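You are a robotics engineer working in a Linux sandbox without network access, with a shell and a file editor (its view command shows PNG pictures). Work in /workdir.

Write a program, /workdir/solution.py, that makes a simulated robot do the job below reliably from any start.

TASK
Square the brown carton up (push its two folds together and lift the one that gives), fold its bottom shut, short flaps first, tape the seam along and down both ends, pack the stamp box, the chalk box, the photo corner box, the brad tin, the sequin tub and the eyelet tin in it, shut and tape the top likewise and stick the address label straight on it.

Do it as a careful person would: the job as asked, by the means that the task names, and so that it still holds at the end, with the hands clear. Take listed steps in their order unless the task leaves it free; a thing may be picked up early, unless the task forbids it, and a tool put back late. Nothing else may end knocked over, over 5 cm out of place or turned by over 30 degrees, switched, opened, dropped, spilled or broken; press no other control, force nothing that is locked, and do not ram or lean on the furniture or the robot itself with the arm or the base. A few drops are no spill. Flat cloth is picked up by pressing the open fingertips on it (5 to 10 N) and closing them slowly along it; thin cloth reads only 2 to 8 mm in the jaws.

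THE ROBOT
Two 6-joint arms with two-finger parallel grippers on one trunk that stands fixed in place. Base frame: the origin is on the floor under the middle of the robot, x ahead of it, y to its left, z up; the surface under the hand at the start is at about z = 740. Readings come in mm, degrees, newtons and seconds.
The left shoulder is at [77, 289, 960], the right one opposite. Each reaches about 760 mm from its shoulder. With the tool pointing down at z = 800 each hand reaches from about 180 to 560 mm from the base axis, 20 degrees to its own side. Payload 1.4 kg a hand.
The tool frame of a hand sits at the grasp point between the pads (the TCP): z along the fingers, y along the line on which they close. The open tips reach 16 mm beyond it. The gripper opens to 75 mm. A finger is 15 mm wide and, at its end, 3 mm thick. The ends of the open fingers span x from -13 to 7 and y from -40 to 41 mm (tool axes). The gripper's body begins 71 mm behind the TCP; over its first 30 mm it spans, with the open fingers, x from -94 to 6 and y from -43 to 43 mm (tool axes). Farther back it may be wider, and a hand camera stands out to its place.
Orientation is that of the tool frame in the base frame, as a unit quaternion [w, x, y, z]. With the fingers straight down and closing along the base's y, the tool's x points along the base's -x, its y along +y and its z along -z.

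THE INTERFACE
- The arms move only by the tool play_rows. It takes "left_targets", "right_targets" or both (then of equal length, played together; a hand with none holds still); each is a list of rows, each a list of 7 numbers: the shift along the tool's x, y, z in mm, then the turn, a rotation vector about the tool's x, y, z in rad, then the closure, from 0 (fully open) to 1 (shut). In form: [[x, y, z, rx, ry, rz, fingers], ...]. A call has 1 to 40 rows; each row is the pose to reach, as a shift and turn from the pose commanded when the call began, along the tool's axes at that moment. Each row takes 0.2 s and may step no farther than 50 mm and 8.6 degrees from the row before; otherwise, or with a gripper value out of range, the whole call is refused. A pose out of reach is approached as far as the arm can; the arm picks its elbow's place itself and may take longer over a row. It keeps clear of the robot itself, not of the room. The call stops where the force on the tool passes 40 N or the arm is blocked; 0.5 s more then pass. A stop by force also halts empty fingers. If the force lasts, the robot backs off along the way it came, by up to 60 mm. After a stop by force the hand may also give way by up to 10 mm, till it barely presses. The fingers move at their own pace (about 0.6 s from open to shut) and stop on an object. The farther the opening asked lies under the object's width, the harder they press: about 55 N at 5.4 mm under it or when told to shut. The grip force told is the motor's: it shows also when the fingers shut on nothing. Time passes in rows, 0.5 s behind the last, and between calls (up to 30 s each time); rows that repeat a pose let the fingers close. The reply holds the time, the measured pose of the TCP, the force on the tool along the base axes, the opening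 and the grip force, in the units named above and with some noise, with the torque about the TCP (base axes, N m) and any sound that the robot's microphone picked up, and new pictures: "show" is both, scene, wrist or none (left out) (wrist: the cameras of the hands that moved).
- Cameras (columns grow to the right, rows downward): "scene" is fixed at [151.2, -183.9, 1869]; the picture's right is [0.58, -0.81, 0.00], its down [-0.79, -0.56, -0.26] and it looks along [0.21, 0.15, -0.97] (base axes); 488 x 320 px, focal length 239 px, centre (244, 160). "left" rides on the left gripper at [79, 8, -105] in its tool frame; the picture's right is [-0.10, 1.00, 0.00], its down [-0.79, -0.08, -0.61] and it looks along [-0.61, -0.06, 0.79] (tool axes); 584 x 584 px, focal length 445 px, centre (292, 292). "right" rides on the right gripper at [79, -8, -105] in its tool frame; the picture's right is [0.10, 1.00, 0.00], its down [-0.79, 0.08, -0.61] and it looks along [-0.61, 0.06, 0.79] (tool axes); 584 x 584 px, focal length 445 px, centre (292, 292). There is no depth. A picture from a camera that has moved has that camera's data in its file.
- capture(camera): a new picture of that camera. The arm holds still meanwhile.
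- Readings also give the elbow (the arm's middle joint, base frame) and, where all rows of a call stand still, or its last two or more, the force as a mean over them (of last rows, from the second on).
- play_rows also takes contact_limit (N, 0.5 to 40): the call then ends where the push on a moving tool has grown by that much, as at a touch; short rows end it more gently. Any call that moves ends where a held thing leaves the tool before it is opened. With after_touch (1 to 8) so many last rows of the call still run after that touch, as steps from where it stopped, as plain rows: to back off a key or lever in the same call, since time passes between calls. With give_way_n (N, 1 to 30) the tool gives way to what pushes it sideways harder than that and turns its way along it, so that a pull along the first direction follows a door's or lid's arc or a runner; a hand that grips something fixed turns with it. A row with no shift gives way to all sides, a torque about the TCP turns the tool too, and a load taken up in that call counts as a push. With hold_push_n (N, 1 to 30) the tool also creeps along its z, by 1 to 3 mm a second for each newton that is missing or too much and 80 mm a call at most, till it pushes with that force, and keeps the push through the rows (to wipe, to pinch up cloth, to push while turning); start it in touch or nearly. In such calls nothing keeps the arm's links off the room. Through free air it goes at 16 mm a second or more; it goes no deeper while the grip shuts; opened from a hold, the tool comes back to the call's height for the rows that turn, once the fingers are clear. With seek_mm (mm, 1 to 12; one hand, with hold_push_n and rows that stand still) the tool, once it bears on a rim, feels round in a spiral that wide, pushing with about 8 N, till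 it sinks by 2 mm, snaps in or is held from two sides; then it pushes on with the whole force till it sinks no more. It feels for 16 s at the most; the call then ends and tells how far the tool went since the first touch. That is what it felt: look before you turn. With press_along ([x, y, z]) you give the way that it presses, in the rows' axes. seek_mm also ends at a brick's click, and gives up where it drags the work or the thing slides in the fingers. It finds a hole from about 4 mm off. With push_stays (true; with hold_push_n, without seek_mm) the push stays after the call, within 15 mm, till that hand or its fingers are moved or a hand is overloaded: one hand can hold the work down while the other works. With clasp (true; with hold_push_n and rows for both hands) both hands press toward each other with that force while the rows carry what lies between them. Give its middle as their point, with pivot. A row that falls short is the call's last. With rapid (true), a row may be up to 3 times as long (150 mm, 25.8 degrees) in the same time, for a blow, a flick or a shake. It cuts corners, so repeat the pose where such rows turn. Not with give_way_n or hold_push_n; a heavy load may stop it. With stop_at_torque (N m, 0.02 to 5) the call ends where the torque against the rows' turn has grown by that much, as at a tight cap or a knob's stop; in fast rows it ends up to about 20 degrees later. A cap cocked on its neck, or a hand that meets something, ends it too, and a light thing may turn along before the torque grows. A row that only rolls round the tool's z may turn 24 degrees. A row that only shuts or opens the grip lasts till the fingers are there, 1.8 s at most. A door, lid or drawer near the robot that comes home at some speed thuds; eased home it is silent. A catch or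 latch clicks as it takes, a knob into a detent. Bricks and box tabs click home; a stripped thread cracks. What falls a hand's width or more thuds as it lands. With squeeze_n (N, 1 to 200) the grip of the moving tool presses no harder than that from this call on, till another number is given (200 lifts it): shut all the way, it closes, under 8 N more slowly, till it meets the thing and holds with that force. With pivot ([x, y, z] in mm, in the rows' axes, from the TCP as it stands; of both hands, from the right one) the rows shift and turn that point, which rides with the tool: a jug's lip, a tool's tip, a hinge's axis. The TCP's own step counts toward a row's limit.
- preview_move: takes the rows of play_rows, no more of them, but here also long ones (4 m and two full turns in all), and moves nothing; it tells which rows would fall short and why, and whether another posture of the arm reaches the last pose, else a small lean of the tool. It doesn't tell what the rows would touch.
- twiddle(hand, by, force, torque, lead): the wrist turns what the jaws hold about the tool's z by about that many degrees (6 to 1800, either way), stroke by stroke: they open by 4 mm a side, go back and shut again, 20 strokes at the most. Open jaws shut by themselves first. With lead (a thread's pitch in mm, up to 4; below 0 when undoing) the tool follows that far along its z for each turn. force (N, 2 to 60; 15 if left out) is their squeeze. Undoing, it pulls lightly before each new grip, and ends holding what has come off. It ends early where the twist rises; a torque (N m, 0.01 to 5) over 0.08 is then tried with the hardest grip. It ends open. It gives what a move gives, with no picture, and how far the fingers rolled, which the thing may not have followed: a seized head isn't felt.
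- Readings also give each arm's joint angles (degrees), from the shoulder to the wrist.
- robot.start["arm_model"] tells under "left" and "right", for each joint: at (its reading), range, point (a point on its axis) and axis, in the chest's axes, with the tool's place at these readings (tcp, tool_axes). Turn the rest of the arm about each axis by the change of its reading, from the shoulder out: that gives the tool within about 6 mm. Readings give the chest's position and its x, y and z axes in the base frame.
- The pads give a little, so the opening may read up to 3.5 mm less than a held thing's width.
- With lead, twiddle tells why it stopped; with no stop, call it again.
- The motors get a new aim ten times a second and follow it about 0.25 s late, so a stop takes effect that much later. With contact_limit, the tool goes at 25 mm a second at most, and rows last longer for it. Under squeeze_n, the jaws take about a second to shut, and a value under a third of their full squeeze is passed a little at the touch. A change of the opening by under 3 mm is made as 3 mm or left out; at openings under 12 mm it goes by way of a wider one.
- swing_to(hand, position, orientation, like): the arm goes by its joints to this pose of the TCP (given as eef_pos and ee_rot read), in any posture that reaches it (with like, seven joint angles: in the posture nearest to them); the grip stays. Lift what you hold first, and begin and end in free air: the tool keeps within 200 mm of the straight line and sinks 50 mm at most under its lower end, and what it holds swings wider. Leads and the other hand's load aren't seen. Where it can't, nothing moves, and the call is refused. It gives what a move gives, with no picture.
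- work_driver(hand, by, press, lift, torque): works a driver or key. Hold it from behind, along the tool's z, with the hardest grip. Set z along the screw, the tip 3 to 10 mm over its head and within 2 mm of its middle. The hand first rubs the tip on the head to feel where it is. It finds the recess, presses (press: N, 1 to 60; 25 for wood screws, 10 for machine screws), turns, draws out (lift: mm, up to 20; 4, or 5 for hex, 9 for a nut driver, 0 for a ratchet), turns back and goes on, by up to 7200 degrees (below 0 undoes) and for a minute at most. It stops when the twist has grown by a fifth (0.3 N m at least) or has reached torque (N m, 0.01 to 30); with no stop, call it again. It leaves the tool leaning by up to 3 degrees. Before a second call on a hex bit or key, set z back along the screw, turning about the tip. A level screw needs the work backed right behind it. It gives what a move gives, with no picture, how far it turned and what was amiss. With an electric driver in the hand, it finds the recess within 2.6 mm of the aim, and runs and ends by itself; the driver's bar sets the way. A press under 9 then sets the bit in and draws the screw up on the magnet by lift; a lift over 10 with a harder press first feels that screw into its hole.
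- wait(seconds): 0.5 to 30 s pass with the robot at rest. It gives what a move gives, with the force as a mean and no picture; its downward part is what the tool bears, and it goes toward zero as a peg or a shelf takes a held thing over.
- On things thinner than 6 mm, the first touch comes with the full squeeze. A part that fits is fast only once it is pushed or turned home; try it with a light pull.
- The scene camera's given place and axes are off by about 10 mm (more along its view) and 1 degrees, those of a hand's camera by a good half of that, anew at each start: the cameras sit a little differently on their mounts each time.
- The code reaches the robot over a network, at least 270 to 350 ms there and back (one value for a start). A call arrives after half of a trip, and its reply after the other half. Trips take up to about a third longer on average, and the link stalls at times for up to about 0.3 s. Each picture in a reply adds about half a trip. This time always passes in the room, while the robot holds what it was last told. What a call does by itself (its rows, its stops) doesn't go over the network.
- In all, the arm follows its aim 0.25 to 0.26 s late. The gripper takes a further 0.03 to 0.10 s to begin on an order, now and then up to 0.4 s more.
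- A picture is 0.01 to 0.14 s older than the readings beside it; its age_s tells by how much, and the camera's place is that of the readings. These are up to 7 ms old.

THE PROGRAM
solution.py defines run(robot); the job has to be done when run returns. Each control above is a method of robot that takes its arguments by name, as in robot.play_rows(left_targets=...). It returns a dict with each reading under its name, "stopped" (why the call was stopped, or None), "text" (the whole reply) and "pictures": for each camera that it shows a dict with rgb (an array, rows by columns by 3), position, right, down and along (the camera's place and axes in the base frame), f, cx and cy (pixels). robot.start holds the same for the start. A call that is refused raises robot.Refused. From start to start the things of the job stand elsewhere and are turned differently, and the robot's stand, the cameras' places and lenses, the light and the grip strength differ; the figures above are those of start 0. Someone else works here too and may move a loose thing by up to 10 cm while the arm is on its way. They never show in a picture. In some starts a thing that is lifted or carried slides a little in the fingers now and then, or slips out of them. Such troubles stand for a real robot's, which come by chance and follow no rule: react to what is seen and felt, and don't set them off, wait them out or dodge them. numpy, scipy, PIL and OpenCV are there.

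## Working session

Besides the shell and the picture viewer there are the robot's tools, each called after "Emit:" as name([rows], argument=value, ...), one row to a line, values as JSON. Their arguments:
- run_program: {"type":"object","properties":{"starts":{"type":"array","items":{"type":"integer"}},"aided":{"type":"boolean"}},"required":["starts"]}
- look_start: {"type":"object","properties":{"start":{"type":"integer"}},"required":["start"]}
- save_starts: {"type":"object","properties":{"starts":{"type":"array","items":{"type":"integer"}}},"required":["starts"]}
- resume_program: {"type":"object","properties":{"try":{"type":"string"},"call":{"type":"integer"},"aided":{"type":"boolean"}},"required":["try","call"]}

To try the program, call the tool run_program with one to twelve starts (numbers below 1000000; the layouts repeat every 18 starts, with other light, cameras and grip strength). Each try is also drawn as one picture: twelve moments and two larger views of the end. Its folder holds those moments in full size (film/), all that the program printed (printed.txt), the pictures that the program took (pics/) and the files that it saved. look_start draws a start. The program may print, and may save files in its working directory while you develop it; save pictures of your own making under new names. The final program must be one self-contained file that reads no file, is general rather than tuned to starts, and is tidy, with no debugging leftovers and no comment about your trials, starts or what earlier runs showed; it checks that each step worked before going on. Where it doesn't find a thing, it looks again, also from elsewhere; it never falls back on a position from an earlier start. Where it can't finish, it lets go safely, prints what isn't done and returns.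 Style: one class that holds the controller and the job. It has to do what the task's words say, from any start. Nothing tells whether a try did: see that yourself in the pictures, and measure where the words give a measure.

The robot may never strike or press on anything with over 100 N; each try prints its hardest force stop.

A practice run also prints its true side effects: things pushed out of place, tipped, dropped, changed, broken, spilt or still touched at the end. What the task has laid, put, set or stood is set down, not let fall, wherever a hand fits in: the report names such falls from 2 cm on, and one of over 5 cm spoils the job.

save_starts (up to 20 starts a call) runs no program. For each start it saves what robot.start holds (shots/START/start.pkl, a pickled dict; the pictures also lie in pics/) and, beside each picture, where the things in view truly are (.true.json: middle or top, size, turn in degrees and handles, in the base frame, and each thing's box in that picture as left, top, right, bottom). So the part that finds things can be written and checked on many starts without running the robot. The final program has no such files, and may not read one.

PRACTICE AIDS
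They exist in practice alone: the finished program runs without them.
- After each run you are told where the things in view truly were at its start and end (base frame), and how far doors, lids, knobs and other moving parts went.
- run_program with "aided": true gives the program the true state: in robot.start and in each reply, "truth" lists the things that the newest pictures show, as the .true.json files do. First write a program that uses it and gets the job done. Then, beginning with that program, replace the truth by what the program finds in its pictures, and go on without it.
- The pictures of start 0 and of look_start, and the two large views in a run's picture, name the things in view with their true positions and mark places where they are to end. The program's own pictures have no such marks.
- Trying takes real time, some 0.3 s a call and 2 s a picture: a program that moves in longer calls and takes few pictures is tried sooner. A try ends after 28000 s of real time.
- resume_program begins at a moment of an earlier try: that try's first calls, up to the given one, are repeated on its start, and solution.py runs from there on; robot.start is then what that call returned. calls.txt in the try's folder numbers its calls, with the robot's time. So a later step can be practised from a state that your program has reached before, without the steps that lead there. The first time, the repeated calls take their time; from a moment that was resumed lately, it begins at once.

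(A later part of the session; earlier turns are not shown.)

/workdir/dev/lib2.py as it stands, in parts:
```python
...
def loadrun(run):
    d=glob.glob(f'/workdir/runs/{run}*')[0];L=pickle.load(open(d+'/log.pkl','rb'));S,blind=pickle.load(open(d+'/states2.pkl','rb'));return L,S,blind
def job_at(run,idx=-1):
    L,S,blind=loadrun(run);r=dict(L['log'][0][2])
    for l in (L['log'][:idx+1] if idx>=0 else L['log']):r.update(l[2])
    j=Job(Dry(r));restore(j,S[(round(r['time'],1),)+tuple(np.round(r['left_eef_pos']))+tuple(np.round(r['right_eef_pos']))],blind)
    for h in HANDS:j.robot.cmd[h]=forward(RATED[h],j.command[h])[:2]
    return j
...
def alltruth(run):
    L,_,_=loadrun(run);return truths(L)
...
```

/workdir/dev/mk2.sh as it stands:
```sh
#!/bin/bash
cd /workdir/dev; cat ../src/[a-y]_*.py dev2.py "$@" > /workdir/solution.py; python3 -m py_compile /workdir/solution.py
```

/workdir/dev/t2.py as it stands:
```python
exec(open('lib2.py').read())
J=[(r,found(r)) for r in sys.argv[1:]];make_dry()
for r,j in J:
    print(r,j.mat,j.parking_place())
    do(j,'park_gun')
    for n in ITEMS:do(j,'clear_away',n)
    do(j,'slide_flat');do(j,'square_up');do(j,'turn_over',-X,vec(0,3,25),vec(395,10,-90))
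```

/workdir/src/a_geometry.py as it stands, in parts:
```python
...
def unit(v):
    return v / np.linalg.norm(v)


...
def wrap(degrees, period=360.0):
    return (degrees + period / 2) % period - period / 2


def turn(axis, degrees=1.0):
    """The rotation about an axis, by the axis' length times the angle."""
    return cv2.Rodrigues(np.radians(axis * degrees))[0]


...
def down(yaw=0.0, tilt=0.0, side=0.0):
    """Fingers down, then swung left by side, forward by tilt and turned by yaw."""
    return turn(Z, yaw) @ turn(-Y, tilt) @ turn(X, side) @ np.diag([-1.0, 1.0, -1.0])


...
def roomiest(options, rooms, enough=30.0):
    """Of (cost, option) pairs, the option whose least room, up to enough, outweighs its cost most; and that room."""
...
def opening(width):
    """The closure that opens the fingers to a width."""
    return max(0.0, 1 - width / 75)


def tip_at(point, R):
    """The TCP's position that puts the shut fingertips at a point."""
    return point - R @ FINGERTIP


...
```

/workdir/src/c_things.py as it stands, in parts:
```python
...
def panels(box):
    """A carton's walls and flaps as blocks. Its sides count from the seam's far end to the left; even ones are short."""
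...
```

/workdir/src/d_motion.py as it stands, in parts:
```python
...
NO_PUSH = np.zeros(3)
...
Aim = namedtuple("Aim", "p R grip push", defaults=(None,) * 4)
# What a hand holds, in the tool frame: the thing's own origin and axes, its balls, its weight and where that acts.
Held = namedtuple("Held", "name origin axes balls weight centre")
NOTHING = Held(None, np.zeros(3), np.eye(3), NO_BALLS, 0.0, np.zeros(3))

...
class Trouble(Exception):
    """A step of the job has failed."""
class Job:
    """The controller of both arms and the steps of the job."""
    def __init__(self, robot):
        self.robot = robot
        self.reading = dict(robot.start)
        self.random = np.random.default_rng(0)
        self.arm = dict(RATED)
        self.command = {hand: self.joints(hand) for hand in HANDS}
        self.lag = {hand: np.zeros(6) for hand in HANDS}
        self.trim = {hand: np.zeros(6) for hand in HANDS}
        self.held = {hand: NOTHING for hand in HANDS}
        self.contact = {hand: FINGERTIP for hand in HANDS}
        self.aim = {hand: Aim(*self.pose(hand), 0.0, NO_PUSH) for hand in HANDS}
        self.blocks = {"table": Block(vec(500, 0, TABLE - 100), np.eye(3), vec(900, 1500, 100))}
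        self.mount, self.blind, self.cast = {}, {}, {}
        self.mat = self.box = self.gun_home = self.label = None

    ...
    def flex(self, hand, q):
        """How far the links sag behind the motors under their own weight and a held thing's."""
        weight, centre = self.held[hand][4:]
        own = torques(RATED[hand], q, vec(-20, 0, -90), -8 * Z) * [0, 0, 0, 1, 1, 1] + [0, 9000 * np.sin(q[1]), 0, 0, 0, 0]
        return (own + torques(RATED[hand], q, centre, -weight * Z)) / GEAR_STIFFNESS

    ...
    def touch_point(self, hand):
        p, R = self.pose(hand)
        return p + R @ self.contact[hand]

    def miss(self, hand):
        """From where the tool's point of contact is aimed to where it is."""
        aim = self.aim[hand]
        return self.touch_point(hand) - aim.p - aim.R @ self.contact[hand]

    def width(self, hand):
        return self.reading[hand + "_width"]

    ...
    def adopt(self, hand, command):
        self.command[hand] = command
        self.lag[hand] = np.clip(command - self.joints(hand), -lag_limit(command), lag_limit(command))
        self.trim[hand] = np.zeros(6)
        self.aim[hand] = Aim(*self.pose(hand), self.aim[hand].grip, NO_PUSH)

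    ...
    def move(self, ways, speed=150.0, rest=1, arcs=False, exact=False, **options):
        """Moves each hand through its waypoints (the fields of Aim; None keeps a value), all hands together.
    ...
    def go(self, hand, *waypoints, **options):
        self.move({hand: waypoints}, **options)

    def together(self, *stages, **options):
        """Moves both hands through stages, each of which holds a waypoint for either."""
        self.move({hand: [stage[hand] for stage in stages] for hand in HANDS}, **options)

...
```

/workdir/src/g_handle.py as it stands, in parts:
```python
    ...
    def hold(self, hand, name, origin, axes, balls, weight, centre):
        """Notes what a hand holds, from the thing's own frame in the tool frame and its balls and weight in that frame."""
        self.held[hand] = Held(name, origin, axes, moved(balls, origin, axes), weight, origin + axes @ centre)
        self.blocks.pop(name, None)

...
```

```bash
cd /workdir/src; cat > y_job.py <<'E'

    # ----------------------------------------------------------------- the job

    def let_go(self):
        """Takes all pushes off, opens the fingers unless they carry something, and backs both hands off."""
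        for hand in HANDS:
            held = self.held[hand]
            if held.name and self.width(hand) < held.width - 8:
                self.held[hand] = NOTHING
            if not self.held[hand].name:
                self.contact[hand] = FINGERTIP
        try:
            self.move({hand: [Aim(push=NO_PUSH)] for hand in HANDS})
            for hand in HANDS:
                self.adopt(hand, self.command[hand])
                if not self.held[hand].name and self.width(hand) > 2:
                    self.grip(hand, min(self.aim[hand].grip, opening(self.width(hand) + 20)), squeeze_n=200)
                p, R, grip, _ = self.aim[hand]
                room, back = self.room(hand, grip), -R[:, 2]
                shifts = [(0, 0 * Z), (0, 50 * Z), (0, 50 * back), (0, 30 * (back + Z)), (5, 50 * unit(back * [1, 1, 0] + 1e-6))]
                shift = roomiest(shifts, lambda shift: (room(p + part * shift, R) + 20 * (1 - part) for part in (1, 0.5)))[0]
                self.go(hand, Aim(p + shift), speed=60)
        except Trouble as trouble:
            print(f"While letting go, {trouble}.")

    def attempt(self, step, *args):
        """Does a step; after a trouble it lets go, looks at the carton again and tries anew."""
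        for tries in range(4):
            try:
                if tries and self.box is not None:
                    self.inspect(self.box, *self.doubts)
                self.doubts = []
                return step(*args)
            except Trouble as trouble:
                print(f"In {step.__name__}, {trouble}.")
                self.let_go()
        raise Trouble(f"{step.__name__} has failed")
E
python3 - <<'E'
def sub(f,a,b):
    s=open(f).read();assert s.count(a)==1,(f,a,s.count(a));open(f,'w').write(s.replace(a,b))
sub('d_motion.py','''its balls, its weight and where that acts.
Held = namedtuple("Held", "name origin axes balls weight centre")
NOTHING = Held(None, np.zeros(3),''','''its balls, its weight and where that acts.
Held = namedtuple("Held", "name width origin axes balls weight centre")
NOTHING = Held(None, 0.0, np.zeros(3),''')
s=open('d_motion.py').read().replace('self.held[hand][4:]','self.held[hand][-2:]');open('d_motion.py','w').write(s)
sub('d_motion.py','''        self.mat = self.box''','''        self.doubts = []
        self.mat = self.box''')
sub('g_handle.py','Held(name, origin,','Held(name, self.width(hand), origin,')
E
cd ../dev; cat >> dev2.py <<'E'
_fit_box=Job.fit_box
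def fit_box(j,V,g,w):
    b,q=_fit_box(j,V,g,w);j.lastq=q
    if q<.9:print(f'    fit n{len(V)} wide{int(w)} q{q:.2f}',vec(*b[:3],b.skew),b.upper)
    return b,q
Job.fit_box=fit_box
def flaps(j):
    T=j.robot.T;f=lambda n:f"{T[n]['now']:.0f}" if n in T and T[n]['n']>j.robot.n-3 else '-'
    return 'W'+f('left wall')+'/'+f('back wall')+' B'+'/'.join(f(s+' bottom flap') for s in('left','right','front','back'))+' T'+'/'.join(f(s+' top flap') for s in('left','right','front','back'))
_inspect=Job.inspect
def inspect(j,*g):
    _inspect(j,*g);T=j.robot.T;b=j.box;e=''
    if 'carton' in T and T['carton']['n']>j.robot.n-3:
        t=T['carton'];e=min((panels(b)[f'box wall {k}'].centre-t['centre'] for k in(1,3)),key=np.linalg.norm);e=f"err{e} {wrap(b.yaw-t['yaw'],180):.1f}"
    print(f'  [{j.robot.n}] box',vec(*b[:3],b.skew).round(),b.upper.round(),f'q{j.lastq:.2f}',e,flaps(j))
Job.inspect=inspect
def say(j,tag,hands=HANDS):print(f'  [{j.robot.n}] {tag}',*[f"{h[0]} e{j.miss(h).round()} F{np.round(j.reading[h+'_wrist_force'])} w{j.width(h):.0f}" for h in hands])
_attempt=Job.attempt
def attempt(j,step,*a):
    n=j.robot.n
    try:return _attempt(j,step,*a)
    finally:
        if j.robot.n>n:print(f"{step.__name__}{[x for x in a if isinstance(x,str)] or ''} {n}-{j.robot.n}")
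Job.attempt=attempt
E
cat > g2.py <<'E'
def experiment(j):
    j.attempt(j.find_things);j.attempt(j.park_gun)
    for n in ITEMS:j.attempt(j.clear_away,n)
    j.attempt(j.square_up);j.attempt(j.turn_over,-X,vec(0,3,25),vec(395,10,-90))
E
rm -r cache; python3 t2.py 099_start10 && ./mk2.sh g2.py
```

```text
[np.True_, np.True_, np.True_, np.True_, np.True_, np.True_, np.True_, np.True_, np.True_]
099_start10 [423.4  40.4   0.1] [370. 445. 100.]
  park_gun 24s cpu0 {'gun': -33} 
  clear_away['stamp box'] 25s cpu1 {'stamp box': -17} 
  clear_away['chalk box'] 22s cpu2 {'chalk box': -15} 
  slide_flat 20s cpu1  
  square_up 45s cpu1  
  turn_over 31s cpu2  
```

Emit:
run_program(starts=[10,2], aided=true)

```text
start 10: the program ran to its end; ended at 418 s after 155 calls; force stops 0; side effects: swap carton is still touched; swap carton right is still touched; picture: runs/100_start10/film.png
truly, at the start (base frame, mm): brown carton middle [425.0, 120.0, 743.0], turned -90.0 degrees; stamp box middle [292.0, -210.0, 756.0], turned -115.0 degrees; brown carton inside top [380.0, 120.0, 825.0], turned -90.0 degrees; chalk box middle [455.0, -221.0, 752.0], turned 52.0 degrees; photo corner box middle [447.0, -447.0, 757.0], turned -46.0 degrees; brad tin middle [598.0, -246.0, 752.0], turned -57.0 degrees; sequin tub middle [318.0, -399.0, 759.0], turned -71.0 degrees; eyelet tin middle [584.0, 459.0, 755.0], turned -74.0 degrees; address label middle [545.0, -358.0, 815.0], turned -90.0 degrees; brown carton left bottom flap middle [338.0, 150.0, 750.0], turned to 0.0 degrees (shut 90.0, open 0.0); brown carton front bottom flap middle [334.0, 120.0, 743.0], turned to 0.0 degrees (shut 90.0, open 0.0); brown carton left wall middle [425.0, 150.0,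 750.0], turned to 2.0 degrees (shut 90.0, open 0.0); brown carton back bottom flap middle [334.0, -40.0, 753.0], turned to 0.0 degrees (shut 90.0, open 0.0); brown carton back wall middle [425.0, -40.0, 753.0], turned to 178.0 degrees (shut 90.0, open 0.0); brown carton left top flap middle [512.0, 150.0, 750.0], turned to 0.0 degrees (shut 90.0, open 0.0); brown carton front top flap middle [516.0, 120.0, 743.0], turned to 0.0 degrees (shut 90.0, open 0.0)
truly, at the end (base frame, mm): brown carton middle [409.0, 188.0, 810.0], turned -94.0 degrees; stamp box middle [382.0, -329.0, 755.0], turned 150.0 degrees; brown carton inside top [361.0, 215.0, 886.0], turned -94.0 degrees; chalk box middle [293.0, -308.0, 751.0], turned -92.0 degrees; photo corner box middle [447.0, -447.0, 757.0], turned -46.0 degrees; brad tin middle [598.0, -246.0, 752.0], turned -57.0 degrees; sequin tub middle [318.0, -399.0, 759.0], turned -71.0 degrees; eyelet tin middle [584.0, 459.0, 755.0], turned -74.0 degrees; address label middle [545.0, -358.0, 815.0], turned -90.0 degrees; brown carton back wall middle [397.0, 39.0, 866.0], turned to 178.0 degrees (shut 90.0, open 0.0); brown carton left wall middle [411.0, 219.0, 808.0], turned to 2.0 degrees (shut 90.0, open 0.0); brown carton back bottom flap middle [306.0, 44.0, 861.0], turned to 0.2 degrees (shut 90.0, open 0.0); brown carton back top flap middle [488.0, 33.0, 871.0], turned to 0.2 degrees (shut 90.0, open 0.0); brown carton left top flap middle [498.0, 214.0, 812.0], turned to 0.3 degrees (shut 90.0, open 0.0); brown carton left bottom flap middle [323.0, 224.0, 803.0], turned to 0.1 degrees (shut 90.0, open 0.0); brown carton front top flap middle [500.0, 183.0, 815.0], turned to 0.0 degrees (shut 90.0, open 0.0)
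truly, parts that move: brown carton left bottom flap turns from 90 (shut) to 0 (open) degrees: 0 at the start, -0.2 to 0.1 on the way, 0.1 at the end; brown carton front bottom flap turns from 90 (shut) to 0 (open) degrees: 0 at the start, 0 to 0.5 on the way, 0.2 at the end; brown carton left wall turns from 90 (shut) to 0 (open) degrees: 2 at the start, 2 to 2 on the way, 2 at the end; brown carton back bottom flap turns from 90 (shut) to 0 (open) degrees: 0 at the start, -0.5 to 0.2 on the way, 0.2 at the end; brown carton back wall turns from 90 (shut) to 0 (open) degrees: 178 at the start, 178 to 178 on the way, 178 at the end; brown carton left top flap turns from 90 (shut) to 0 (open) degrees: 0 at the start, 0 to 0.6 on the way, 0.3 at the end; brown carton front top flap turns from 90 (shut) to 0 (open) degrees: 0 at the start, -0.2 to 0.1 on the way, 0 at the end; brown carton back top flap turns from 90 (shut) to 0 (open) degrees: 0 at the start, 0 to 0.6 on the way, 0.2 at the end
find_things 0-33
park_gun 33-45
clear_away['stamp box'] 45-56
clear_away['chalk box'] 56-67
  [76] box [401.  64. -90.   3.] [0. 0. 0. 0.] q0.99 err[2.5 1.8 0. ] -0.8 W2/178 B0/0/0/0 T0/0/-/-
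In square_up, the fold does not come up.
  TEXT 87 heard: thud
  [90] box [383.  49. -90.   3.] [0. 0. 0. 0.] q0.99 err[ 1.7 -3.9  0. ] -0.3 W2/178 B-0/-/0/0 T1/-0/-/-
  [99] box [399.  64. -90.   3.] [0. 0. 0. 0.] q0.99 err[2.  0.6 0. ] -1.4 W2/178 B-0/-/0/0 T0/0/-/0
In square_up, the fold does not come up.
  TEXT 110 heard: thud
  [113] box [380.  63. -91.   3.] [0. 0. 0. 0.] q0.99 err[1.  3.1 0. ] 0.1 W2/178 B-0/-/0/-0 T0/0/-/-0
  [122] box [397.  59. -91.   3.] [0. 0. 0. 0.] q0.99 err[1.  2.3 0. ] -1.1 W2/178 B-0/-/0/-0 T0/0/-/-0
In square_up, the fold does not come up.
  [136] box [406. 154. -92.   4.] [0. 0. 0. 0.] q0.99  W2/178 B0/0/0/0 T0/0/-0/-
  [145] box [402.  62. -91.   3.] [0. 0. 0. 0.] q0.99  W2/178 B0/0/0/0 T0/0/-/0
In square_up, the fold does not come up.
square_up 67-155
Traceback (most recent call last):
  File "solution.py", line 1448, in run
  File "solution.py", line 1478, in experiment
  File "solution.py", line 1471, in attempt
  File "solution.py", line 1395, in attempt
<run_path>.Trouble: square_up has failed

start 2: the program ran to its end; ended at 406 s after 154 calls; force stops 0; side effects: swap carton is still touched; swap carton right is still touched; swap carton left is still touched; picture: runs/100_start2/film.png
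truly, at the start (base frame, mm): brown carton middle [313.0, 27.0, 743.0], turned -100.0 degrees; brown carton inside top [269.0, 35.0, 825.0], turned -100.0 degrees; chalk box middle [492.0, -150.0, 752.0], turned 15.0 degrees; photo corner box middle [266.0, -284.0, 757.0], turned -134.0 degrees; brad tin middle [214.0, -496.0, 752.0], turned 18.0 degrees; sequin tub middle [471.0, -332.0, 759.0], turned 52.0 degrees; eyelet tin middle [498.0, 423.0, 755.0], turned -52.0 degrees; address label middle [412.0, -466.0, 815.0], turned -69.0 degrees; brown carton left wall middle [318.0, 57.0, 750.0], turned to 2.0 degrees (shut 90.0, open 0.0); brown carton left bottom flap middle [232.0, 73.0, 750.0], turned to 0.0 degrees (shut 90.0, open 0.0); brown carton front bottom flap middle [223.0, 44.0, 743.0], turned to 0.0 degrees (shut 90.0, open 0.0); brown carton left top flap middle [404.0, 41.0, 750.0], turned to 0.0 degrees (shut 90.0, open 0.0); brown carton front top flap middle [403.0, 11.0, 743.0], turned to 0.0 degrees (shut 90.0, open 0.0); brown carton back wall middle [284.0, -130.0, 753.0], turned to 178.0 degrees (shut 90.0, open 0.0); brown carton back bottom flap middle [194.0, -114.0, 753.0], turned to 0.0 degrees (shut 90.0, open 0.0); brown carton right wall middle [279.0, -160.0, 746.0], turned to 2.0 degrees (shut 90.0, open 0.0)
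truly, at the end (base frame, mm): stamp box middle [204.0, -378.0, 755.0], turned -36.0 degrees; brown carton inside top [369.0, 225.0, 886.0], turned -96.0 degrees; chalk box middle [342.0, -327.0, 751.0], turned -90.0 degrees; photo corner box middle [558.0, -331.0, 757.0], turned 149.0 degrees; brad tin middle [214.0, -496.0, 752.0], turned 18.0 degrees; sequin tub middle [471.0, -332.0, 759.0], turned 52.0 degrees; address label middle [412.0, -466.0, 815.0], turned -69.0 degrees; brown carton back wall middle [399.0, 47.0, 864.0], turned to 177.9 degrees (shut 90.0, open 0.0); brown carton left wall middle [417.0, 228.0, 807.0], turned to 2.1 degrees (shut 90.0, open 0.0); brown carton back bottom flap middle [308.0, 55.0, 862.0], turned to -0.5 degrees (shut 90.0, open 0.0); brown carton left top flap middle [504.0, 220.0, 810.0], turned to -0.6 degrees (shut 90.0, open 0.0); brown carton back top flap middle [490.0, 40.0, 867.0], turned to -0.5 degrees (shut 90.0, open 0.0); brown carton left bottom flap middle [330.0, 235.0, 804.0], turned to -0.5 degrees (shut 90.0, open 0.0); brown carton front top flap middle [505.0, 189.0, 812.0], turned to 0.9 degrees (shut 90.0, open 0.0); brown carton front bottom flap middle [323.0, 205.0, 807.0], turned to 0.9 degrees (shut 90.0, open 0.0); red tape gun middle [296.0, 530.0, 769.0], turned 100.0 degrees
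truly, parts that move: brown carton left wall turns from 90 (shut) to 0 (open) degrees: 2 at the start, 2 to 2.1 on the way, 2.1 at the end; brown carton left bottom flap turns from 90 (shut) to 0 (open) degrees: 0 at the start, -0.6 to 0 on the way, -0.5 at the end; brown carton front bottom flap turns from 90 (shut) to 0 (open) degrees: 0 at the start, 0 to 1 on the way, 0.9 at the end; brown carton left top flap turns from 90 (shut) to 0 (open) degrees: 0 at the start, -0.7 to 0 on the way, -0.6 at the end; brown carton front top flap turns from 90 (shut) to 0 (open) degrees: 0 at the start, 0 to 1 on the way, 0.9 at the end; brown carton back wall turns from 90 (shut) to 0 (open) degrees: 178 at the start, 177.9 to 178 on the way, 177.9 at the end; brown carton back bottom flap turns from 90 (shut) to 0 (open) degrees: 0 at the start, -0.7 to 0 on the way, -0.5 at the end; brown carton right wall turns from 90 (shut) to 0 (open) degrees: 2 at the start, 2 to 2.1 on the way, 2.1 at the end
find_things 0-33
park_gun 33-45
clear_away['chalk box'] 45-56
clear_away['photo corner box'] 56-66
  [75] box [399.  56. -92.   3.] [0. 0. 0. 0.] q0.99 err[0.5 2.3 0. ] 0.0 W2/178 B0/-0/0/0 T0/-0/-/0
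In square_up, the fold does not come up.
  TEXT 86 heard: thud
  [89] box [374.  42. -89.   4.] [0. 0. 0. 0.] q0.99 err[-0.4 -0.4  0. ] -0.2 W2/178 B-0/-/1/-0 T-0/1/-/-1
  [98] box [406.  62. -92.   3.] [0. 0. 0. 0.] q0.99 err[0.8 1.5 0. ] -0.2 W2/178 B-0/-/1/-0 T-0/1/-/-1
In square_up, the fold does not come up.
  TEXT 109 heard: thud
  [112] box [384.  52. -91.   4.] [0. 0. 0. 0.] q0.99 err[-0.5  0.1  0. ] -0.2 W2/178 B-1/-/1/-1 T-1/1/-/-0
  [121] box [404.  62. -92.   3.] [0. 0. 0. 0.] q0.99 err[0.3 1.  0. ] 0.1 W2/178 B-1/-/1/-1 T-1/1/1/-0
In square_up, the fold does not come up.
  TEXT 132 heard: thud
  [135] box [376.  52. -89.   4.] [0. 0. 0. 0.] q0.99  W2/178 B-1/-/1/-0 T-1/1/1/-0
  [144] box [402.  64. -92.   3.] [0. 0. 0. 0.] q0.99  W2/178 B-1/-/1/-0 T-1/1/1/-0
In square_up, the fold does not come up.
square_up 66-154
Traceback (most recent call last):
  File "solution.py", line 1448, in run
  File "solution.py", line 1478, in experiment
  File "solution.py", line 1471, in attempt
  File "solution.py", line 1395, in attempt
<run_path>.Trouble: square_up has failed
```

```bash
cd /workdir/dev; cat > t3.py <<'E'
exec(open('lib2.py').read())
run=sys.argv[1];L,S,_=loadrun(run)
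for i in range(int(sys.argv[2]),int(sys.argv[3])+1):
    j=job_at(run,i);print(i,L['log'][i][0][:4],*[f"{h[0]} {j.touch_point(h).round()} e{j.miss(h).round()} F{np.round(j.reading[h+'_wrist_force'])} P{j.aim[h].push.round()} w{j.width(h):.0f}" for h in (sys.argv[4:] or HANDS)])
E
python3 t3.py 100_start10 77 86; grep -l "slid" ../runs/0[0-3]*/printed.txt; grep -A1 "^\[" $(grep -l "slid" ../runs/0[0-3]*/printed.txt | tail -1) | cut -c1-170 | head -30
```

```text
77 play l [400. 265. 789.] e[ 0. -1. -1.] F[-8. -4.  2.] P[0. 0. 0.] w0 r [ 351. -137.  956.] e[ 1. -1.  1.] F[4. 3. 3.] P[0. 0. 0.] w75
78 play l [401. 265. 789.] e[0. 0. 0.] F[-7. -2.  2.] P[0. 0. 0.] w0 r [ 403. -138.  790.] e[0. 0. 0.] F[-6. -2.  2.] P[0. 0. 0.] w60
79 play l [398. 262. 757.] e[ 0. -0. -0.] F[0. 2. 3.] P[0. 0. 0.] w0 r [ 399. -138.  757.] e[-0.  0.  0.] F[ 0. -1.  4.] P[0. 0. 0.] w60
80 play l [400. 261. 741.] e[-0.  1. -1.] F[-8. -0.  6.] P[ 0.  0. -2.] w0 r [ 397. -137.  742.] e[-4. -1.  0.] F[-1. -2.  5.] P[0. 0. 0.] w60
81 play l [402. 256. 742.] e[2. 3. 0.] F[-4.  9. -1.] P[  0. -12.  -2.] w0 r [ 400. -111.  783.] e[-1.  6.  3.] F[ 9. -9. -1.] P[-0. 12. -2.] w61
82 play l [409. 266. 741.] e[ 9. 11. -1.] F[-4.  3.  3.] P[ 0. -3. -2.] w0 r [393. -44. 881.] e[  -8. -103.  -20.] F[ -7. -26.   4.] P[-0.  2. -2.] w62
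83 play l [409. 272. 741.] e[-0.  0. -0.] F[-1.  4.  1.] P[0. 0. 0.] w0 r [393. -40. 883.] e[  -8. -100.  -18.] F[ -6. -20.   3.] P[0. 0. 0.] w61
84 play l [429. 308. 769.] e[ 20.  36. -22.] F[ 1.  9. -8.] P[0. 0. 0.] w0 r [393. -14. 885.] e[0. 0. 0.] F[ -6. -15.   1.] P[0. 0. 0.] w61
85 play l [419. 296. 777.] e[ 10.  24. -14.] F[ 2.  6. -6.] P[0. 0. 0.] w0 r [388. -26. 883.] e[ -5. -12.  -2.] F[-6. -7.  0.] P[0. 0. 0.] w75
86 play l [420. 296. 777.] e[ 10.  24. -14.] F[ 3.  6. -6.] P[0. 0. 0.] w0 r [388. -26. 883.] e[ -5. -12.  -2.] F[-5. -7.  0.] P[0. 0. 0.] w75
../runs/024_start10/printed.txt
[3 20] t=40 | l p[414. 252. 755.] e[-3.3 -6.6  1.2] er1.9 F[ 8. 23.  1.] w0 | r p[ 395. -101.  769.] e[-3.4 -0.4  2.5] er2.1 F[-10. -25.   4.] w61
      bB:0 bT:0 bW:178 fB:0 fT:0 lB:0 lT:0 lW:2 carton[412.0, 134.0, 743.0] y-93.0 t0
[4 18] t=43 | l p[415. 253. 754.] e[-3.2 -7.6  0.6] er1.6 F[ 2. 10.  1.] w0 | r p[401. -99. 798.] e[-2.9 -3.4 -6. ] er1.4 F[  9. -10.  -2.] w61
      bB:0 bT:0 bW:167 fB:0 fT:0 lB:0 lT:0 lW:13 rB:0 carton[414.0, 135.0, 743.0] y-92.0 t0
[5 90] t=49 | l p[416. 266. 752.] e[-1.9  2.1 -1. ] er0.2 F[-4.  2.  2.] w0 | r p[409.  61. 917.] e[-1.9  8.6  2.7] er2.2 F[-7. -8.  2.] w60
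      bB:0 bT:0 bW:87 fB:0 lB:0 lT:0 lW:93 rB:0 rW:93 carton[418.0, 144.0, 744.0] y-91.0 t0
[7 slid] t=54 | l p[412. 138. 766.] e[-5.6 -2.7 -9.6] er1.4 F[ 8.  2. -6.] w0 | r p[409. -59. 917.] e[-2.1  8.5  2.2] er2.1 F[6. 4. 3.] w60
      bB:0 bT:0 bW:82 fB:0 fT:0 lB:0 lT:0 lW:98 rB:0 rW:98 carton[415.0, 18.0, 749.0] y-89.0 t3
[9 left away] t=59 | l p[416. 313. 870.] e[-1.3  0.7 -2.6] er0.5 F[-5. -2. -2.] w0 | r p[408. -38. 909.] e[-2.8  9.8 -3.5] er2.2 F[-4. -4.  6.] w60
      bB:0 bT:0 bW:76 fB:0 fT:0 lB:0 lT:1 lW:104 rB:0 rW:104 carton[417.0, 17.0, 743.0] y-90.0 t0
[10 115] t=61 | l p[416. 313. 871.] e[-2.2  0.9 -2. ] er0.4 F[-5. -2. -2.] w0 | r p[407.  -2. 894.] e[-3.7  5.2 -5.9] er2.0 F[-4. -4.  3.] w60
      bB:0 bT:0 bW:60 fB:0 lT:1 lW:120 rB:0 rW:120 carton[417.0, 17.0, 743.0] y-90.0 t0
[11 132] t=64 | l p[416. 313. 871.] e[-2.   1.  -1.9] er0.4 F[-4. -2. -3.] w0 | r p[404.  27. 869.] e[-6.6  1.4 -3.9] er2.1 F[-6. -7.  6.] w60
      bB:0 bT:0 bW:45 fB:0 fT:0 lW:135 rB:0 rW:135 carton[416.0, 18.0, 743.0] y-90.0 t0
[12 145] t=66 | l p[416. 313. 871.] e[-1.8  1.1 -1.7] er0.4 F[-4. -3. -3.] w0 | r p[412.  42. 868.] e[ 1.3  1.5 22. ] er1.2 F[-6. -8. 15.] w60
      bB:0 bT:0 bW:45 fB:0 lB:0 lW:135 rB:0 rW:135 carton[426.0, 33.0, 743.0] y-89.0 t0
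[13 released] t=71 | l p[416. 314. 872.] e[-1.4  1.4 -1.4] er0.3 F[-4. -2. -3.] w0 | r p[ 411. -102.  933.] e[ 0.4  0.5 -0.7] er0.3 F[-0.  1. -5.] w60
      bB:0 bT:0 bW:92 fB:0 fT:0 lB:0 lT:1 lW:88 rB:0 rW:88 carton[421.0, 15.0, 743.0] y-89.0 t0
```

```bash
cd /workdir/dev; cat >> dev2.py <<'E'
_play=Job.play
VERBOSE=[0]
def play(j,paths,**k):
    if not VERBOSE[0]:return _play(j,paths,**k)
    try:_play(j,paths,show='scene',**k)
    finally:
        t=j.robot.T.get('carton',{})
        print(f'  [{j.robot.n}]',*[f"{h[0]}{j.touch_point(h).round()} e{j.miss(h).round()} F{np.round(j.reading[h+'_wrist_force'])}".replace('.','').replace('  ',' ') for h in paths],flaps(j) if VERBOSE[0]>1 else flaps(j).split()[0],*([t['centre'],t['yaw'],t['tilt']] if t.get('n')==j.robot.n else []))
Job.play=play
E
cat > g3.py <<'E'
def experiment(j):
    self=j;VERBOSE[0]=1
    R = turn(Z, self.box.yaw + 90)
    hinge = vec(self.box.x, self.box.y, MAT_TOP) - 30 * R[:, 1]
    lower_tip = vec(0, -30, 16)
    def brace(push, press=2.0, out=0.0, up=0.0, lean=45):
        axes = R @ down(0, 0, -lean)
        return Aim(tip_at(hinge + R @ vec(0, 222 + out - 0.3 * push, 1 + up), axes), axes, 1.0, R @ vec(0, -push, -press))
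    def lift(skew, push, press=0.0, out=0.0, up=0.0):
        tilt, fold = min(25, skew / 3), vec(0, -160 * cos(skew), 4 + 160 * sin(skew))
        axes = R @ turn(X, 17) @ down(0, tilt)
        z = max(fold[2] - 14.5 + 3 * sin(tilt), 1)
        y = fold[1] - max(4 * sin(skew), (4 - (fold[2] - z) * cos(skew)) / max(sin(skew), 0.3) if skew > 76 else 0)
        toward = unit(vec(0, 220, 4) - fold)
        return Aim(hinge + R @ vec(0, y - out + 0.2 * push, z + up) - axes @ lower_tip, axes, 0.2, R @ (push * toward - press * Z))
    def both(*stages, **options):
        self.together(*[dict(zip(HANDS, stage)) for stage in stages], **options)
    for a,F in((2,12),(2,16),(2,20),(2,23),(4,23),(6,23),(8,23),(10,23),(13,21),(18,14),(24,9)):both((brace(F),lift(a,F)),speed=25,rest=2)
E
./mk2.sh g3.py
```

```text
(no output)
```

Emit:
resume_program(try="100_start10", call=80, aided=true)

```text
start 10: the program ran to its end; ended at 239 s after 11 calls; force stops 0; side effects: swap carton is still touched; swap carton right is still touched; picture: runs/101_start10/film.png
truly, at the start (base frame, mm): brown carton middle [425.0, 120.0, 743.0], turned -90.0 degrees; stamp box middle [292.0, -210.0, 756.0], turned -115.0 degrees; brown carton inside top [380.0, 120.0, 825.0], turned -90.0 degrees; chalk box middle [455.0, -221.0, 752.0], turned 52.0 degrees; photo corner box middle [447.0, -447.0, 757.0], turned -46.0 degrees; brad tin middle [598.0, -246.0, 752.0], turned -57.0 degrees; sequin tub middle [318.0, -399.0, 759.0], turned -71.0 degrees; eyelet tin middle [584.0, 459.0, 755.0], turned -74.0 degrees; address label middle [545.0, -358.0, 815.0], turned -90.0 degrees; brown carton left bottom flap middle [338.0, 150.0, 750.0], turned to 0.0 degrees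 (shut 90.0, open 0.0); brown carton front bottom flap middle [334.0, 120.0, 743.0], turned to 0.0 degrees (shut 90.0, open 0.0); brown carton left wall middle [425.0, 150.0, 750.0], turned to 2.0 degrees (shut 90.0, open 0.0); brown carton back bottom flap middle [334.0, -40.0, 753.0], turned to 0.0 degrees (shut 90.0, open 0.0); brown carton back wall middle [425.0, -40.0, 753.0], turned to 178.0 degrees (shut 90.0, open 0.0); brown carton left top flap middle [512.0, 150.0, 750.0], turned to 0.0 degrees (shut 90.0, open 0.0); brown carton front top flap middle [516.0, 120.0, 743.0], turned to 0.0 degrees (shut 90.0, open 0.0)
truly, at the end (base frame, mm): brown carton middle [402.0, 152.0, 759.0], turned -89.0 degrees; stamp box middle [382.0, -329.0, 755.0], turned 150.0 degrees; brown carton inside top [356.0, 162.0, 840.0], turned -89.0 degrees; chalk box middle [293.0, -308.0, 751.0], turned -92.0 degrees; photo corner box middle [447.0, -447.0, 757.0], turned -46.0 degrees; eyelet tin middle [584.0, 459.0, 755.0], turned -74.0 degrees; brown carton right wall middle [406.0, -36.0, 788.0], turned to 2.0 degrees (shut 90.0, open 0.0); brown carton back wall middle [405.0, -5.0, 791.0], turned to 178.0 degrees (shut 90.0, open 0.0); brown carton left wall middle [402.0, 183.0, 762.0], turned to 2.0 degrees (shut 90.0, open 0.0); brown carton right bottom flap middle [318.0, -38.0, 787.0], turned to 0.0 degrees (shut 90.0, open 0.0); brown carton right top flap middle [493.0, -34.0, 789.0], turned to 0.0 degrees (shut 90.0, open 0.0); brown carton left top flap middle [489.0, 184.0, 763.0], turned to 0.0 degrees (shut 90.0, open 0.0); brown carton back bottom flap middle [314.0, -7.0, 790.0], turned to 0.0 degrees (shut 90.0, open 0.0); brown carton left bottom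 flap middle [314.0, 181.0, 761.0], turned to 0.0 degrees (shut 90.0, open 0.0); brown carton back top flap middle [496.0, -3.0, 792.0], turned to 0.0 degrees (shut 90.0, open 0.0); brown carton front top flap middle [493.0, 154.0, 760.0], turned to 0.0 degrees (shut 90.0, open 0.0)
truly, parts that move: brown carton left bottom flap turns from 90 (shut) to 0 (open) degrees: 0 at the start, 0 to 0 on the way, 0 at the end; brown carton front bottom flap turns from 90 (shut) to 0 (open) degrees: 0 at the start, 0 to 0.3 on the way, 0.3 at the end; brown carton left wall turns from 90 (shut) to 0 (open) degrees: 2 at the start, 2 to 2 on the way, 2 at the end; brown carton back bottom flap turns from 90 (shut) to 0 (open) degrees: 0 at the start, 0 to 0 on the way, 0 at the end; brown carton back wall turns from 90 (shut) to 0 (open) degrees: 178 at the start, 178 to 178 on the way, 178 at the end; brown carton left top flap turns from 90 (shut) to 0 (open) degrees: 0 at the start, 0 to 0 on the way, 0 at the end; brown carton front top flap turns from 90 (shut) to 0 (open) degrees: 0 at the start, 0 to 0 on the way, 0 at the end; brown carton back top flap turns from 90 (shut) to 0 (open) degrees: 0 at the start, 0 to 0 on the way, 0 at the end
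state 1.0 /workdir/runs/100_start10/states2.pkl
  [1] l[400 256 742] e[-1 4 0] F[ 6 19 1] r[ 400 -114 745] e[-1 10 3] F[ -9 -15  2] W2/178 [398.0, 149.0, 743.0] -89.0 0
  [2] l[400 255 742] e[-0 4 0] F[ 3 22 0] r[ 400 -112 745] e[-1 11 3] F[ -9 -19  1] W2/178 [398.0, 150.0, 743.0] -89.0 0
  [3] l[400 254 742] e[-1 4 0] F[ 5 25 -1] r[ 400 -111 746] e[-1 11 4] F[-10 -22  2] W2/178 [398.0, 150.0, 743.0] -89.0 0
  [4] l[400 253 743] e[-0 4 1] F[ 3 28 -1] r[ 400 -110 746] e[-1 12 4] F[ -9 -26  2] W2/178 [398.0, 150.0, 743.0] -89.0 0
  [5] l[400 253 743] e[-0 4 1] F[ 3 28 -1] r[ 399 -110 746] e[-2 12 4] F[ 11 -20  0] W2/178 [398.0, 150.0, 743.0] -89.0 0
  [6] l[400 253 743] e[-0 4 1] F[ 3 28 -2] r[ 399 -110 750] e[-2 11 2] F[ 12 -19 -3] W2/178 [399.0, 150.0, 744.0] -89.0 0
  [7] l[400 253 743] e[-0 4 1] F[ 2 28 -2] r[ 400 -109 755] e[-2 11 2] F[ 10 -20 -3] W2/178 [399.0, 150.0, 746.0] -89.0 1
  [8] l[400 253 743] e[-0 4 1] F[ 2 27 0] r[ 399 -109 762] e[-3 11 3] F[ 11 -19 -2] W2/178 [399.0, 150.0, 748.0] -89.0 2
  [9] l[400 253 743] e[0 3 1] F[ 1 22 -1] r[ 401 -109 769] e[-0 9 2] F[ 12 -17 -2] W2/178 [399.0, 150.0, 750.0] -88.0 3
  [10] l[402 255 742] e[2 3 0] F[-4 12 -1] r[ 401 -110 784] e[-0 7 4] F[ 10 -11 -0] W2/178 [400.0, 150.0, 755.0] -89.0 6
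  [11] l[405 257 742] e[4 4 0] F[-6 5 0] r[ 402 -108 798] e[0 4 2] F[ 9 -6 -2] W2/178 [402.0, 152.0, 759.0] -89.0 8
```

```bash
cd /workdir/dev; python3 - <<'E'
exec(open('/workdir/dev/lib2.py').read())
T=alltruth('099_start10')
for k in('carton','left wall','back wall','right wall','left bottom flap','back bottom flap'):print(T[k])
E
ls ../runs/101_start10/ ../runs/024_start10/
```

```text
{'name': 'brown carton', 'centre': [425.0, 120.0, 743.0], 'size': [220.0, 101.0, 4.0], 'yaw': -90.0, 'tilt': 0, 'foot_top_z': [741.0, 745.0]}
{'name': 'brown carton left wall', 'centre': [425.0, 150.0, 750.0], 'moves': 'turns', 'axis': [-1.0, 0.0, 0.0], 'pivot': [425.0, 70.0, 751.0], 'now': 2.0, 'shut_open': [90.0, 0.0]}
{'name': 'brown carton back wall', 'centre': [425.0, -40.0, 753.0], 'moves': 'turns', 'axis': [-1.0, 0.0, 0.0], 'pivot': [425.0, -150.0, 751.0], 'now': 178.0, 'shut_open': [90.0, 0.0]}
{'name': 'brown carton right wall', 'centre': [425.0, -70.0, 746.0], 'moves': 'turns', 'axis': [-1.0, 0.0, 0.0], 'pivot': [425.0, 10.0, 745.0], 'now': 2.0, 'shut_open': [90.0, 0.0]}
{'name': 'brown carton left bottom flap', 'centre': [338.0, 150.0, 750.0], 'handles': [[305.0, 125.0, 751.0]], 'moves': 'turns', 'axis': [0.0, -1.0, 0.03], 'pivot': [378.0, 150.0, 750.0], 'now': 0.0, 'shut_open': [90.0, 0.0]}
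{'name': 'brown carton back bottom flap', 'centre': [334.0, -40.0, 753.0], 'handles': [[301.0, -75.0, 753.0]], 'moves': 'turns', 'axis': [0.0, -1.0, 0.0], 'pivot': [374.0, -40.0, 753.0], 'now': 0.0, 'shut_open': [90.0, 0.0]}
../runs/024_start10/:
calls.txt
film
film.png
log.pkl
pics
printed.txt
solution.py
states.pkl

../runs/101_start10/:
calls.txt
film
film.png
log.pkl
pics
printed.txt
solution.py
states2.pkl
```

```bash
cd /workdir/dev; python3 - <<'E'
s=open('g3.py').read()
s=s.replace("z = max(fold[2] - 14.5 + 3 * sin(tilt), 1)","z = fold[2] - np.interp(skew,(8,30),(0,14.5)) + 3 * sin(tilt)+DZ")
s=s[:s.index("    for a,F in((2,12)")]+'''    global DZ
    DZ=0
    self.go('right',lift(2,0,2,10,-10),speed=30,rest=2);DZ=self.touch_point('right')[2]-741;print('DZ',DZ)
    for i in range(3):
        self.go('right',lift(2,0,0,8),speed=30,rest=2,exact=i>0)
        if abs(self.miss('right')[2])<.8:break
    for a,F in((2,9),(6,9),(6,12),(6,15),(6,18),(6,21),(6,24),(6,27)):
        both((brace(F),lift(a,F)),speed=25,rest=2)
        if j.robot.T['back wall']['now']<175:break
    for a,F in((13,F*.8),(18,12),(24,9),(30,6),(45,4),(60,3),(90,3)):both((brace(F),lift(a,F)),speed=40,rest=1)
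'''
open('g3.py','w').write(s)
E
./mk2.sh g3.py
```

```text
(no output)
```

Emit:
resume_program(try="100_start10", call=80, aided=true)

```text
start 10: the program ran to its end; ended at 249 s after 16 calls; force stops 0; side effects: swap carton right is still touched; swap carton left is still touched; picture: runs/102_start10/film.png
truly, at the start (base frame, mm): brown carton middle [425.0, 120.0, 743.0], turned -90.0 degrees; stamp box middle [292.0, -210.0, 756.0], turned -115.0 degrees; brown carton inside top [380.0, 120.0, 825.0], turned -90.0 degrees; chalk box middle [455.0, -221.0, 752.0], turned 52.0 degrees; photo corner box middle [447.0, -447.0, 757.0], turned -46.0 degrees; brad tin middle [598.0, -246.0, 752.0], turned -57.0 degrees; sequin tub middle [318.0, -399.0, 759.0], turned -71.0 degrees; eyelet tin middle [584.0, 459.0, 755.0], turned -74.0 degrees; address label middle [545.0, -358.0, 815.0], turned -90.0 degrees; brown carton left bottom flap middle [338.0, 150.0, 750.0], turned to 0.0 degrees (shut 90.0, open 0.0); brown carton front bottom flap middle [334.0, 120.0, 743.0], turned to 0.0 degrees (shut 90.0, open 0.0); brown carton left wall middle [425.0, 150.0, 750.0], turned to 2.0 degrees (shut 90.0, open 0.0); brown carton back bottom flap middle [334.0, -40.0, 753.0], turned to 0.0 degrees (shut 90.0, open 0.0); brown carton back wall middle [425.0, -40.0, 753.0], turned to 178.0 degrees (shut 90.0, open 0.0); brown carton left top flap middle [512.0, 150.0, 750.0], turned to 0.0 degrees (shut 90.0, open 0.0); brown carton front top flap middle [516.0, 120.0, 743.0], turned to 0.0 degrees (shut 90.0, open 0.0)
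truly, at the end (base frame, mm): brown carton middle [402.0, 153.0, 744.0], turned -90.0 degrees; stamp box middle [382.0, -329.0, 755.0], turned 150.0 degrees; chalk box middle [293.0, -308.0, 751.0], turned -92.0 degrees; photo corner box middle [447.0, -447.0, 757.0], turned -46.0 degrees; brad tin middle [598.0, -246.0, 752.0], turned -57.0 degrees; eyelet tin middle [584.0, 459.0, 755.0], turned -74.0 degrees; address label middle [545.0, -358.0, 815.0], turned -90.0 degrees; brown carton left wall middle [402.0, 261.0, 826.0], turned to 87.5 degrees (shut 90.0, open 0.0); brown carton back wall middle [402.0, 145.0, 907.0], turned to 92.5 degrees (shut 90.0, open 0.0); brown carton right wall middle [401.0, 37.0, 825.0], turned to 87.5 degrees (shut 90.0, open 0.0); brown carton left top flap middle [489.0, 260.0, 826.0], turned to 0.0 degrees (shut 90.0, open 0.0); brown carton left bottom flap middle [314.0, 261.0, 826.0], turned to 0.0 degrees (shut 90.0, open 0.0); brown carton back bottom flap middle [310.0, 145.0, 907.0], turned to 0.0 degrees (shut 90.0, open 0.0); brown carton right bottom flap middle [314.0, 37.0, 825.0], turned to 0.0 degrees (shut 90.0, open 0.0); brown carton back top flap middle [493.0, 145.0, 907.0], turned to 0.0 degrees (shut 90.0, open 0.0); brown carton right top flap middle [489.0, 37.0, 825.0], turned to 0.0 degrees (shut 90.0, open 0.0)
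truly, parts that move: brown carton left bottom flap turns from 90 (shut) to 0 (open) degrees: 0 at the start, 0 to 0 on the way, 0 at the end; brown carton front bottom flap turns from 90 (shut) to 0 (open) degrees: 0 at the start, 0 to 0 on the way, 0 at the end; brown carton left wall turns from 90 (shut) to 0 (open) degrees: 2 at the start, 2 to 87.5 on the way, 87.5 at the end; brown carton back bottom flap turns from 90 (shut) to 0 (open) degrees: 0 at the start, 0 to 0 on the way, 0 at the end; brown carton back wall turns from 90 (shut) to 0 (open) degrees: 178 at the start, 92.5 to 178 on the way, 92.5 at the end; brown carton left top flap turns from 90 (shut) to 0 (open) degrees: 0 at the start, 0 to 0 on the way, 0 at the end; brown carton front top flap turns from 90 (shut) to 0 (open) degrees: 0 at the start, 0 to 0 on the way, 0 at the end; brown carton right wall turns from 90 (shut) to 0 (open) degrees: 2 at the start, 2 to 87.5 on the way, 87.5 at the end
state 0.0 /workdir/runs/101_start10/states2.pkl
  [1] r[ 398 -136 742] e[-4 -0 1] F[-9 -3 5] W2/178 [398.0, 142.0, 743.0] -89.0 0
DZ 0.7671772117041655
  [2] r[ 405 -131 757] e[4 3 6] F[-0 -1 -4] W2/178 [398.0, 142.0, 743.0] -89.0 0
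  [3] r[ 398 -134 749] e[-3 -0 -2] F[3 0 1] W2/178 [398.0, 142.0, 743.0] -89.0 0
  [4] r[ 404 -133 754] e[3 2 2] F[-7 -1 2] W2/178 [398.0, 142.0, 743.0] -89.0 0
  [5] l[400 257 742] e[-0 3 -0] F[ 2 14 1] r[ 401 -116 753] e[-1 9 2] F[ -9 -12  3] W2/178 [399.0, 150.0, 743.0] -89.0 0
  [6] l[400 257 742] e[-0 3 -0] F[ 2 14 2] r[ 397 -115 764] e[-5 9 1] F[10 -6 -3] W2/178 [397.0, 150.0, 746.0] -90.0 2
  [7] l[400 256 742] e[-0 4 0] F[ 4 18 1] r[ 396 -114 764] e[-5 9 1] F[ 6 -10 -3] W2/178 [397.0, 150.0, 746.0] -90.0 2
  [8] l[400 255 742] e[-1 4 0] F[ 6 21 1] r[ 396 -113 764] e[-5 10 2] F[ -0 -13 -2] W2/178 [397.0, 150.0, 746.0] -90.0 2
  [9] l[400 254 743] e[-0 4 1] F[ 4 25 -0] r[ 396 -111 765] e[-5 11 2] F[ 0 -17 -2] W6/174 [397.0, 150.0, 743.0] -90.0 0
  [10] l[400 254 742] e[-0 3 0] F[ 3 17 -1] r[ 400 -110 782] e[-2 10 3] F[ 10 -10 -1] W12/168 [399.0, 150.0, 743.0] -89.0 0
  [11] l[400 255 742] e[ 0 3 -0] F[-4 12 0] r[ 402 -109 790] e[0 8 1] F[ 8 -9 -1] W15/165 [399.0, 150.0, 743.0] -89.0 0
  [12] l[404 257 742] e[4 3 0] F[-5 5 -1] r[ 400 -108 800] e[-1 4 -1] F[10 -6 -1] W15/165 [401.0, 151.0, 746.0] -89.0 1
  [13] l[404 258 741] e[ 4 4 -1] F[-7 3 1] r[ 401 -106 810] e[-1 -1 -1] F[ 8 -3 -1] W15/165 [402.0, 151.0, 749.0] -89.0 3
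  [14] l[406 260 741] e[ 5 5 -1] F[-8 1 1] r[399 -98 840] e[ -2 -17 -5] F[ 1 -7 -4] W15/165 [402.0, 153.0, 758.0] -90.0 8
  [15] l[405 261 741] e[ 5 5 -1] F[-5 1 2] r[393 -64 865] e[ -8 -15 -5] F[ 1 -3 -3] W46/134 [400.0, 153.0, 743.0] -91.0 0
  [16] l[406 261 741] e[ 5 6 -1] F[-5 1 0] r[397 36 908] e[-4 5 15] F[-6 -8 6] W87/93 [401.0, 153.0, 744.0] -90.0 0
```

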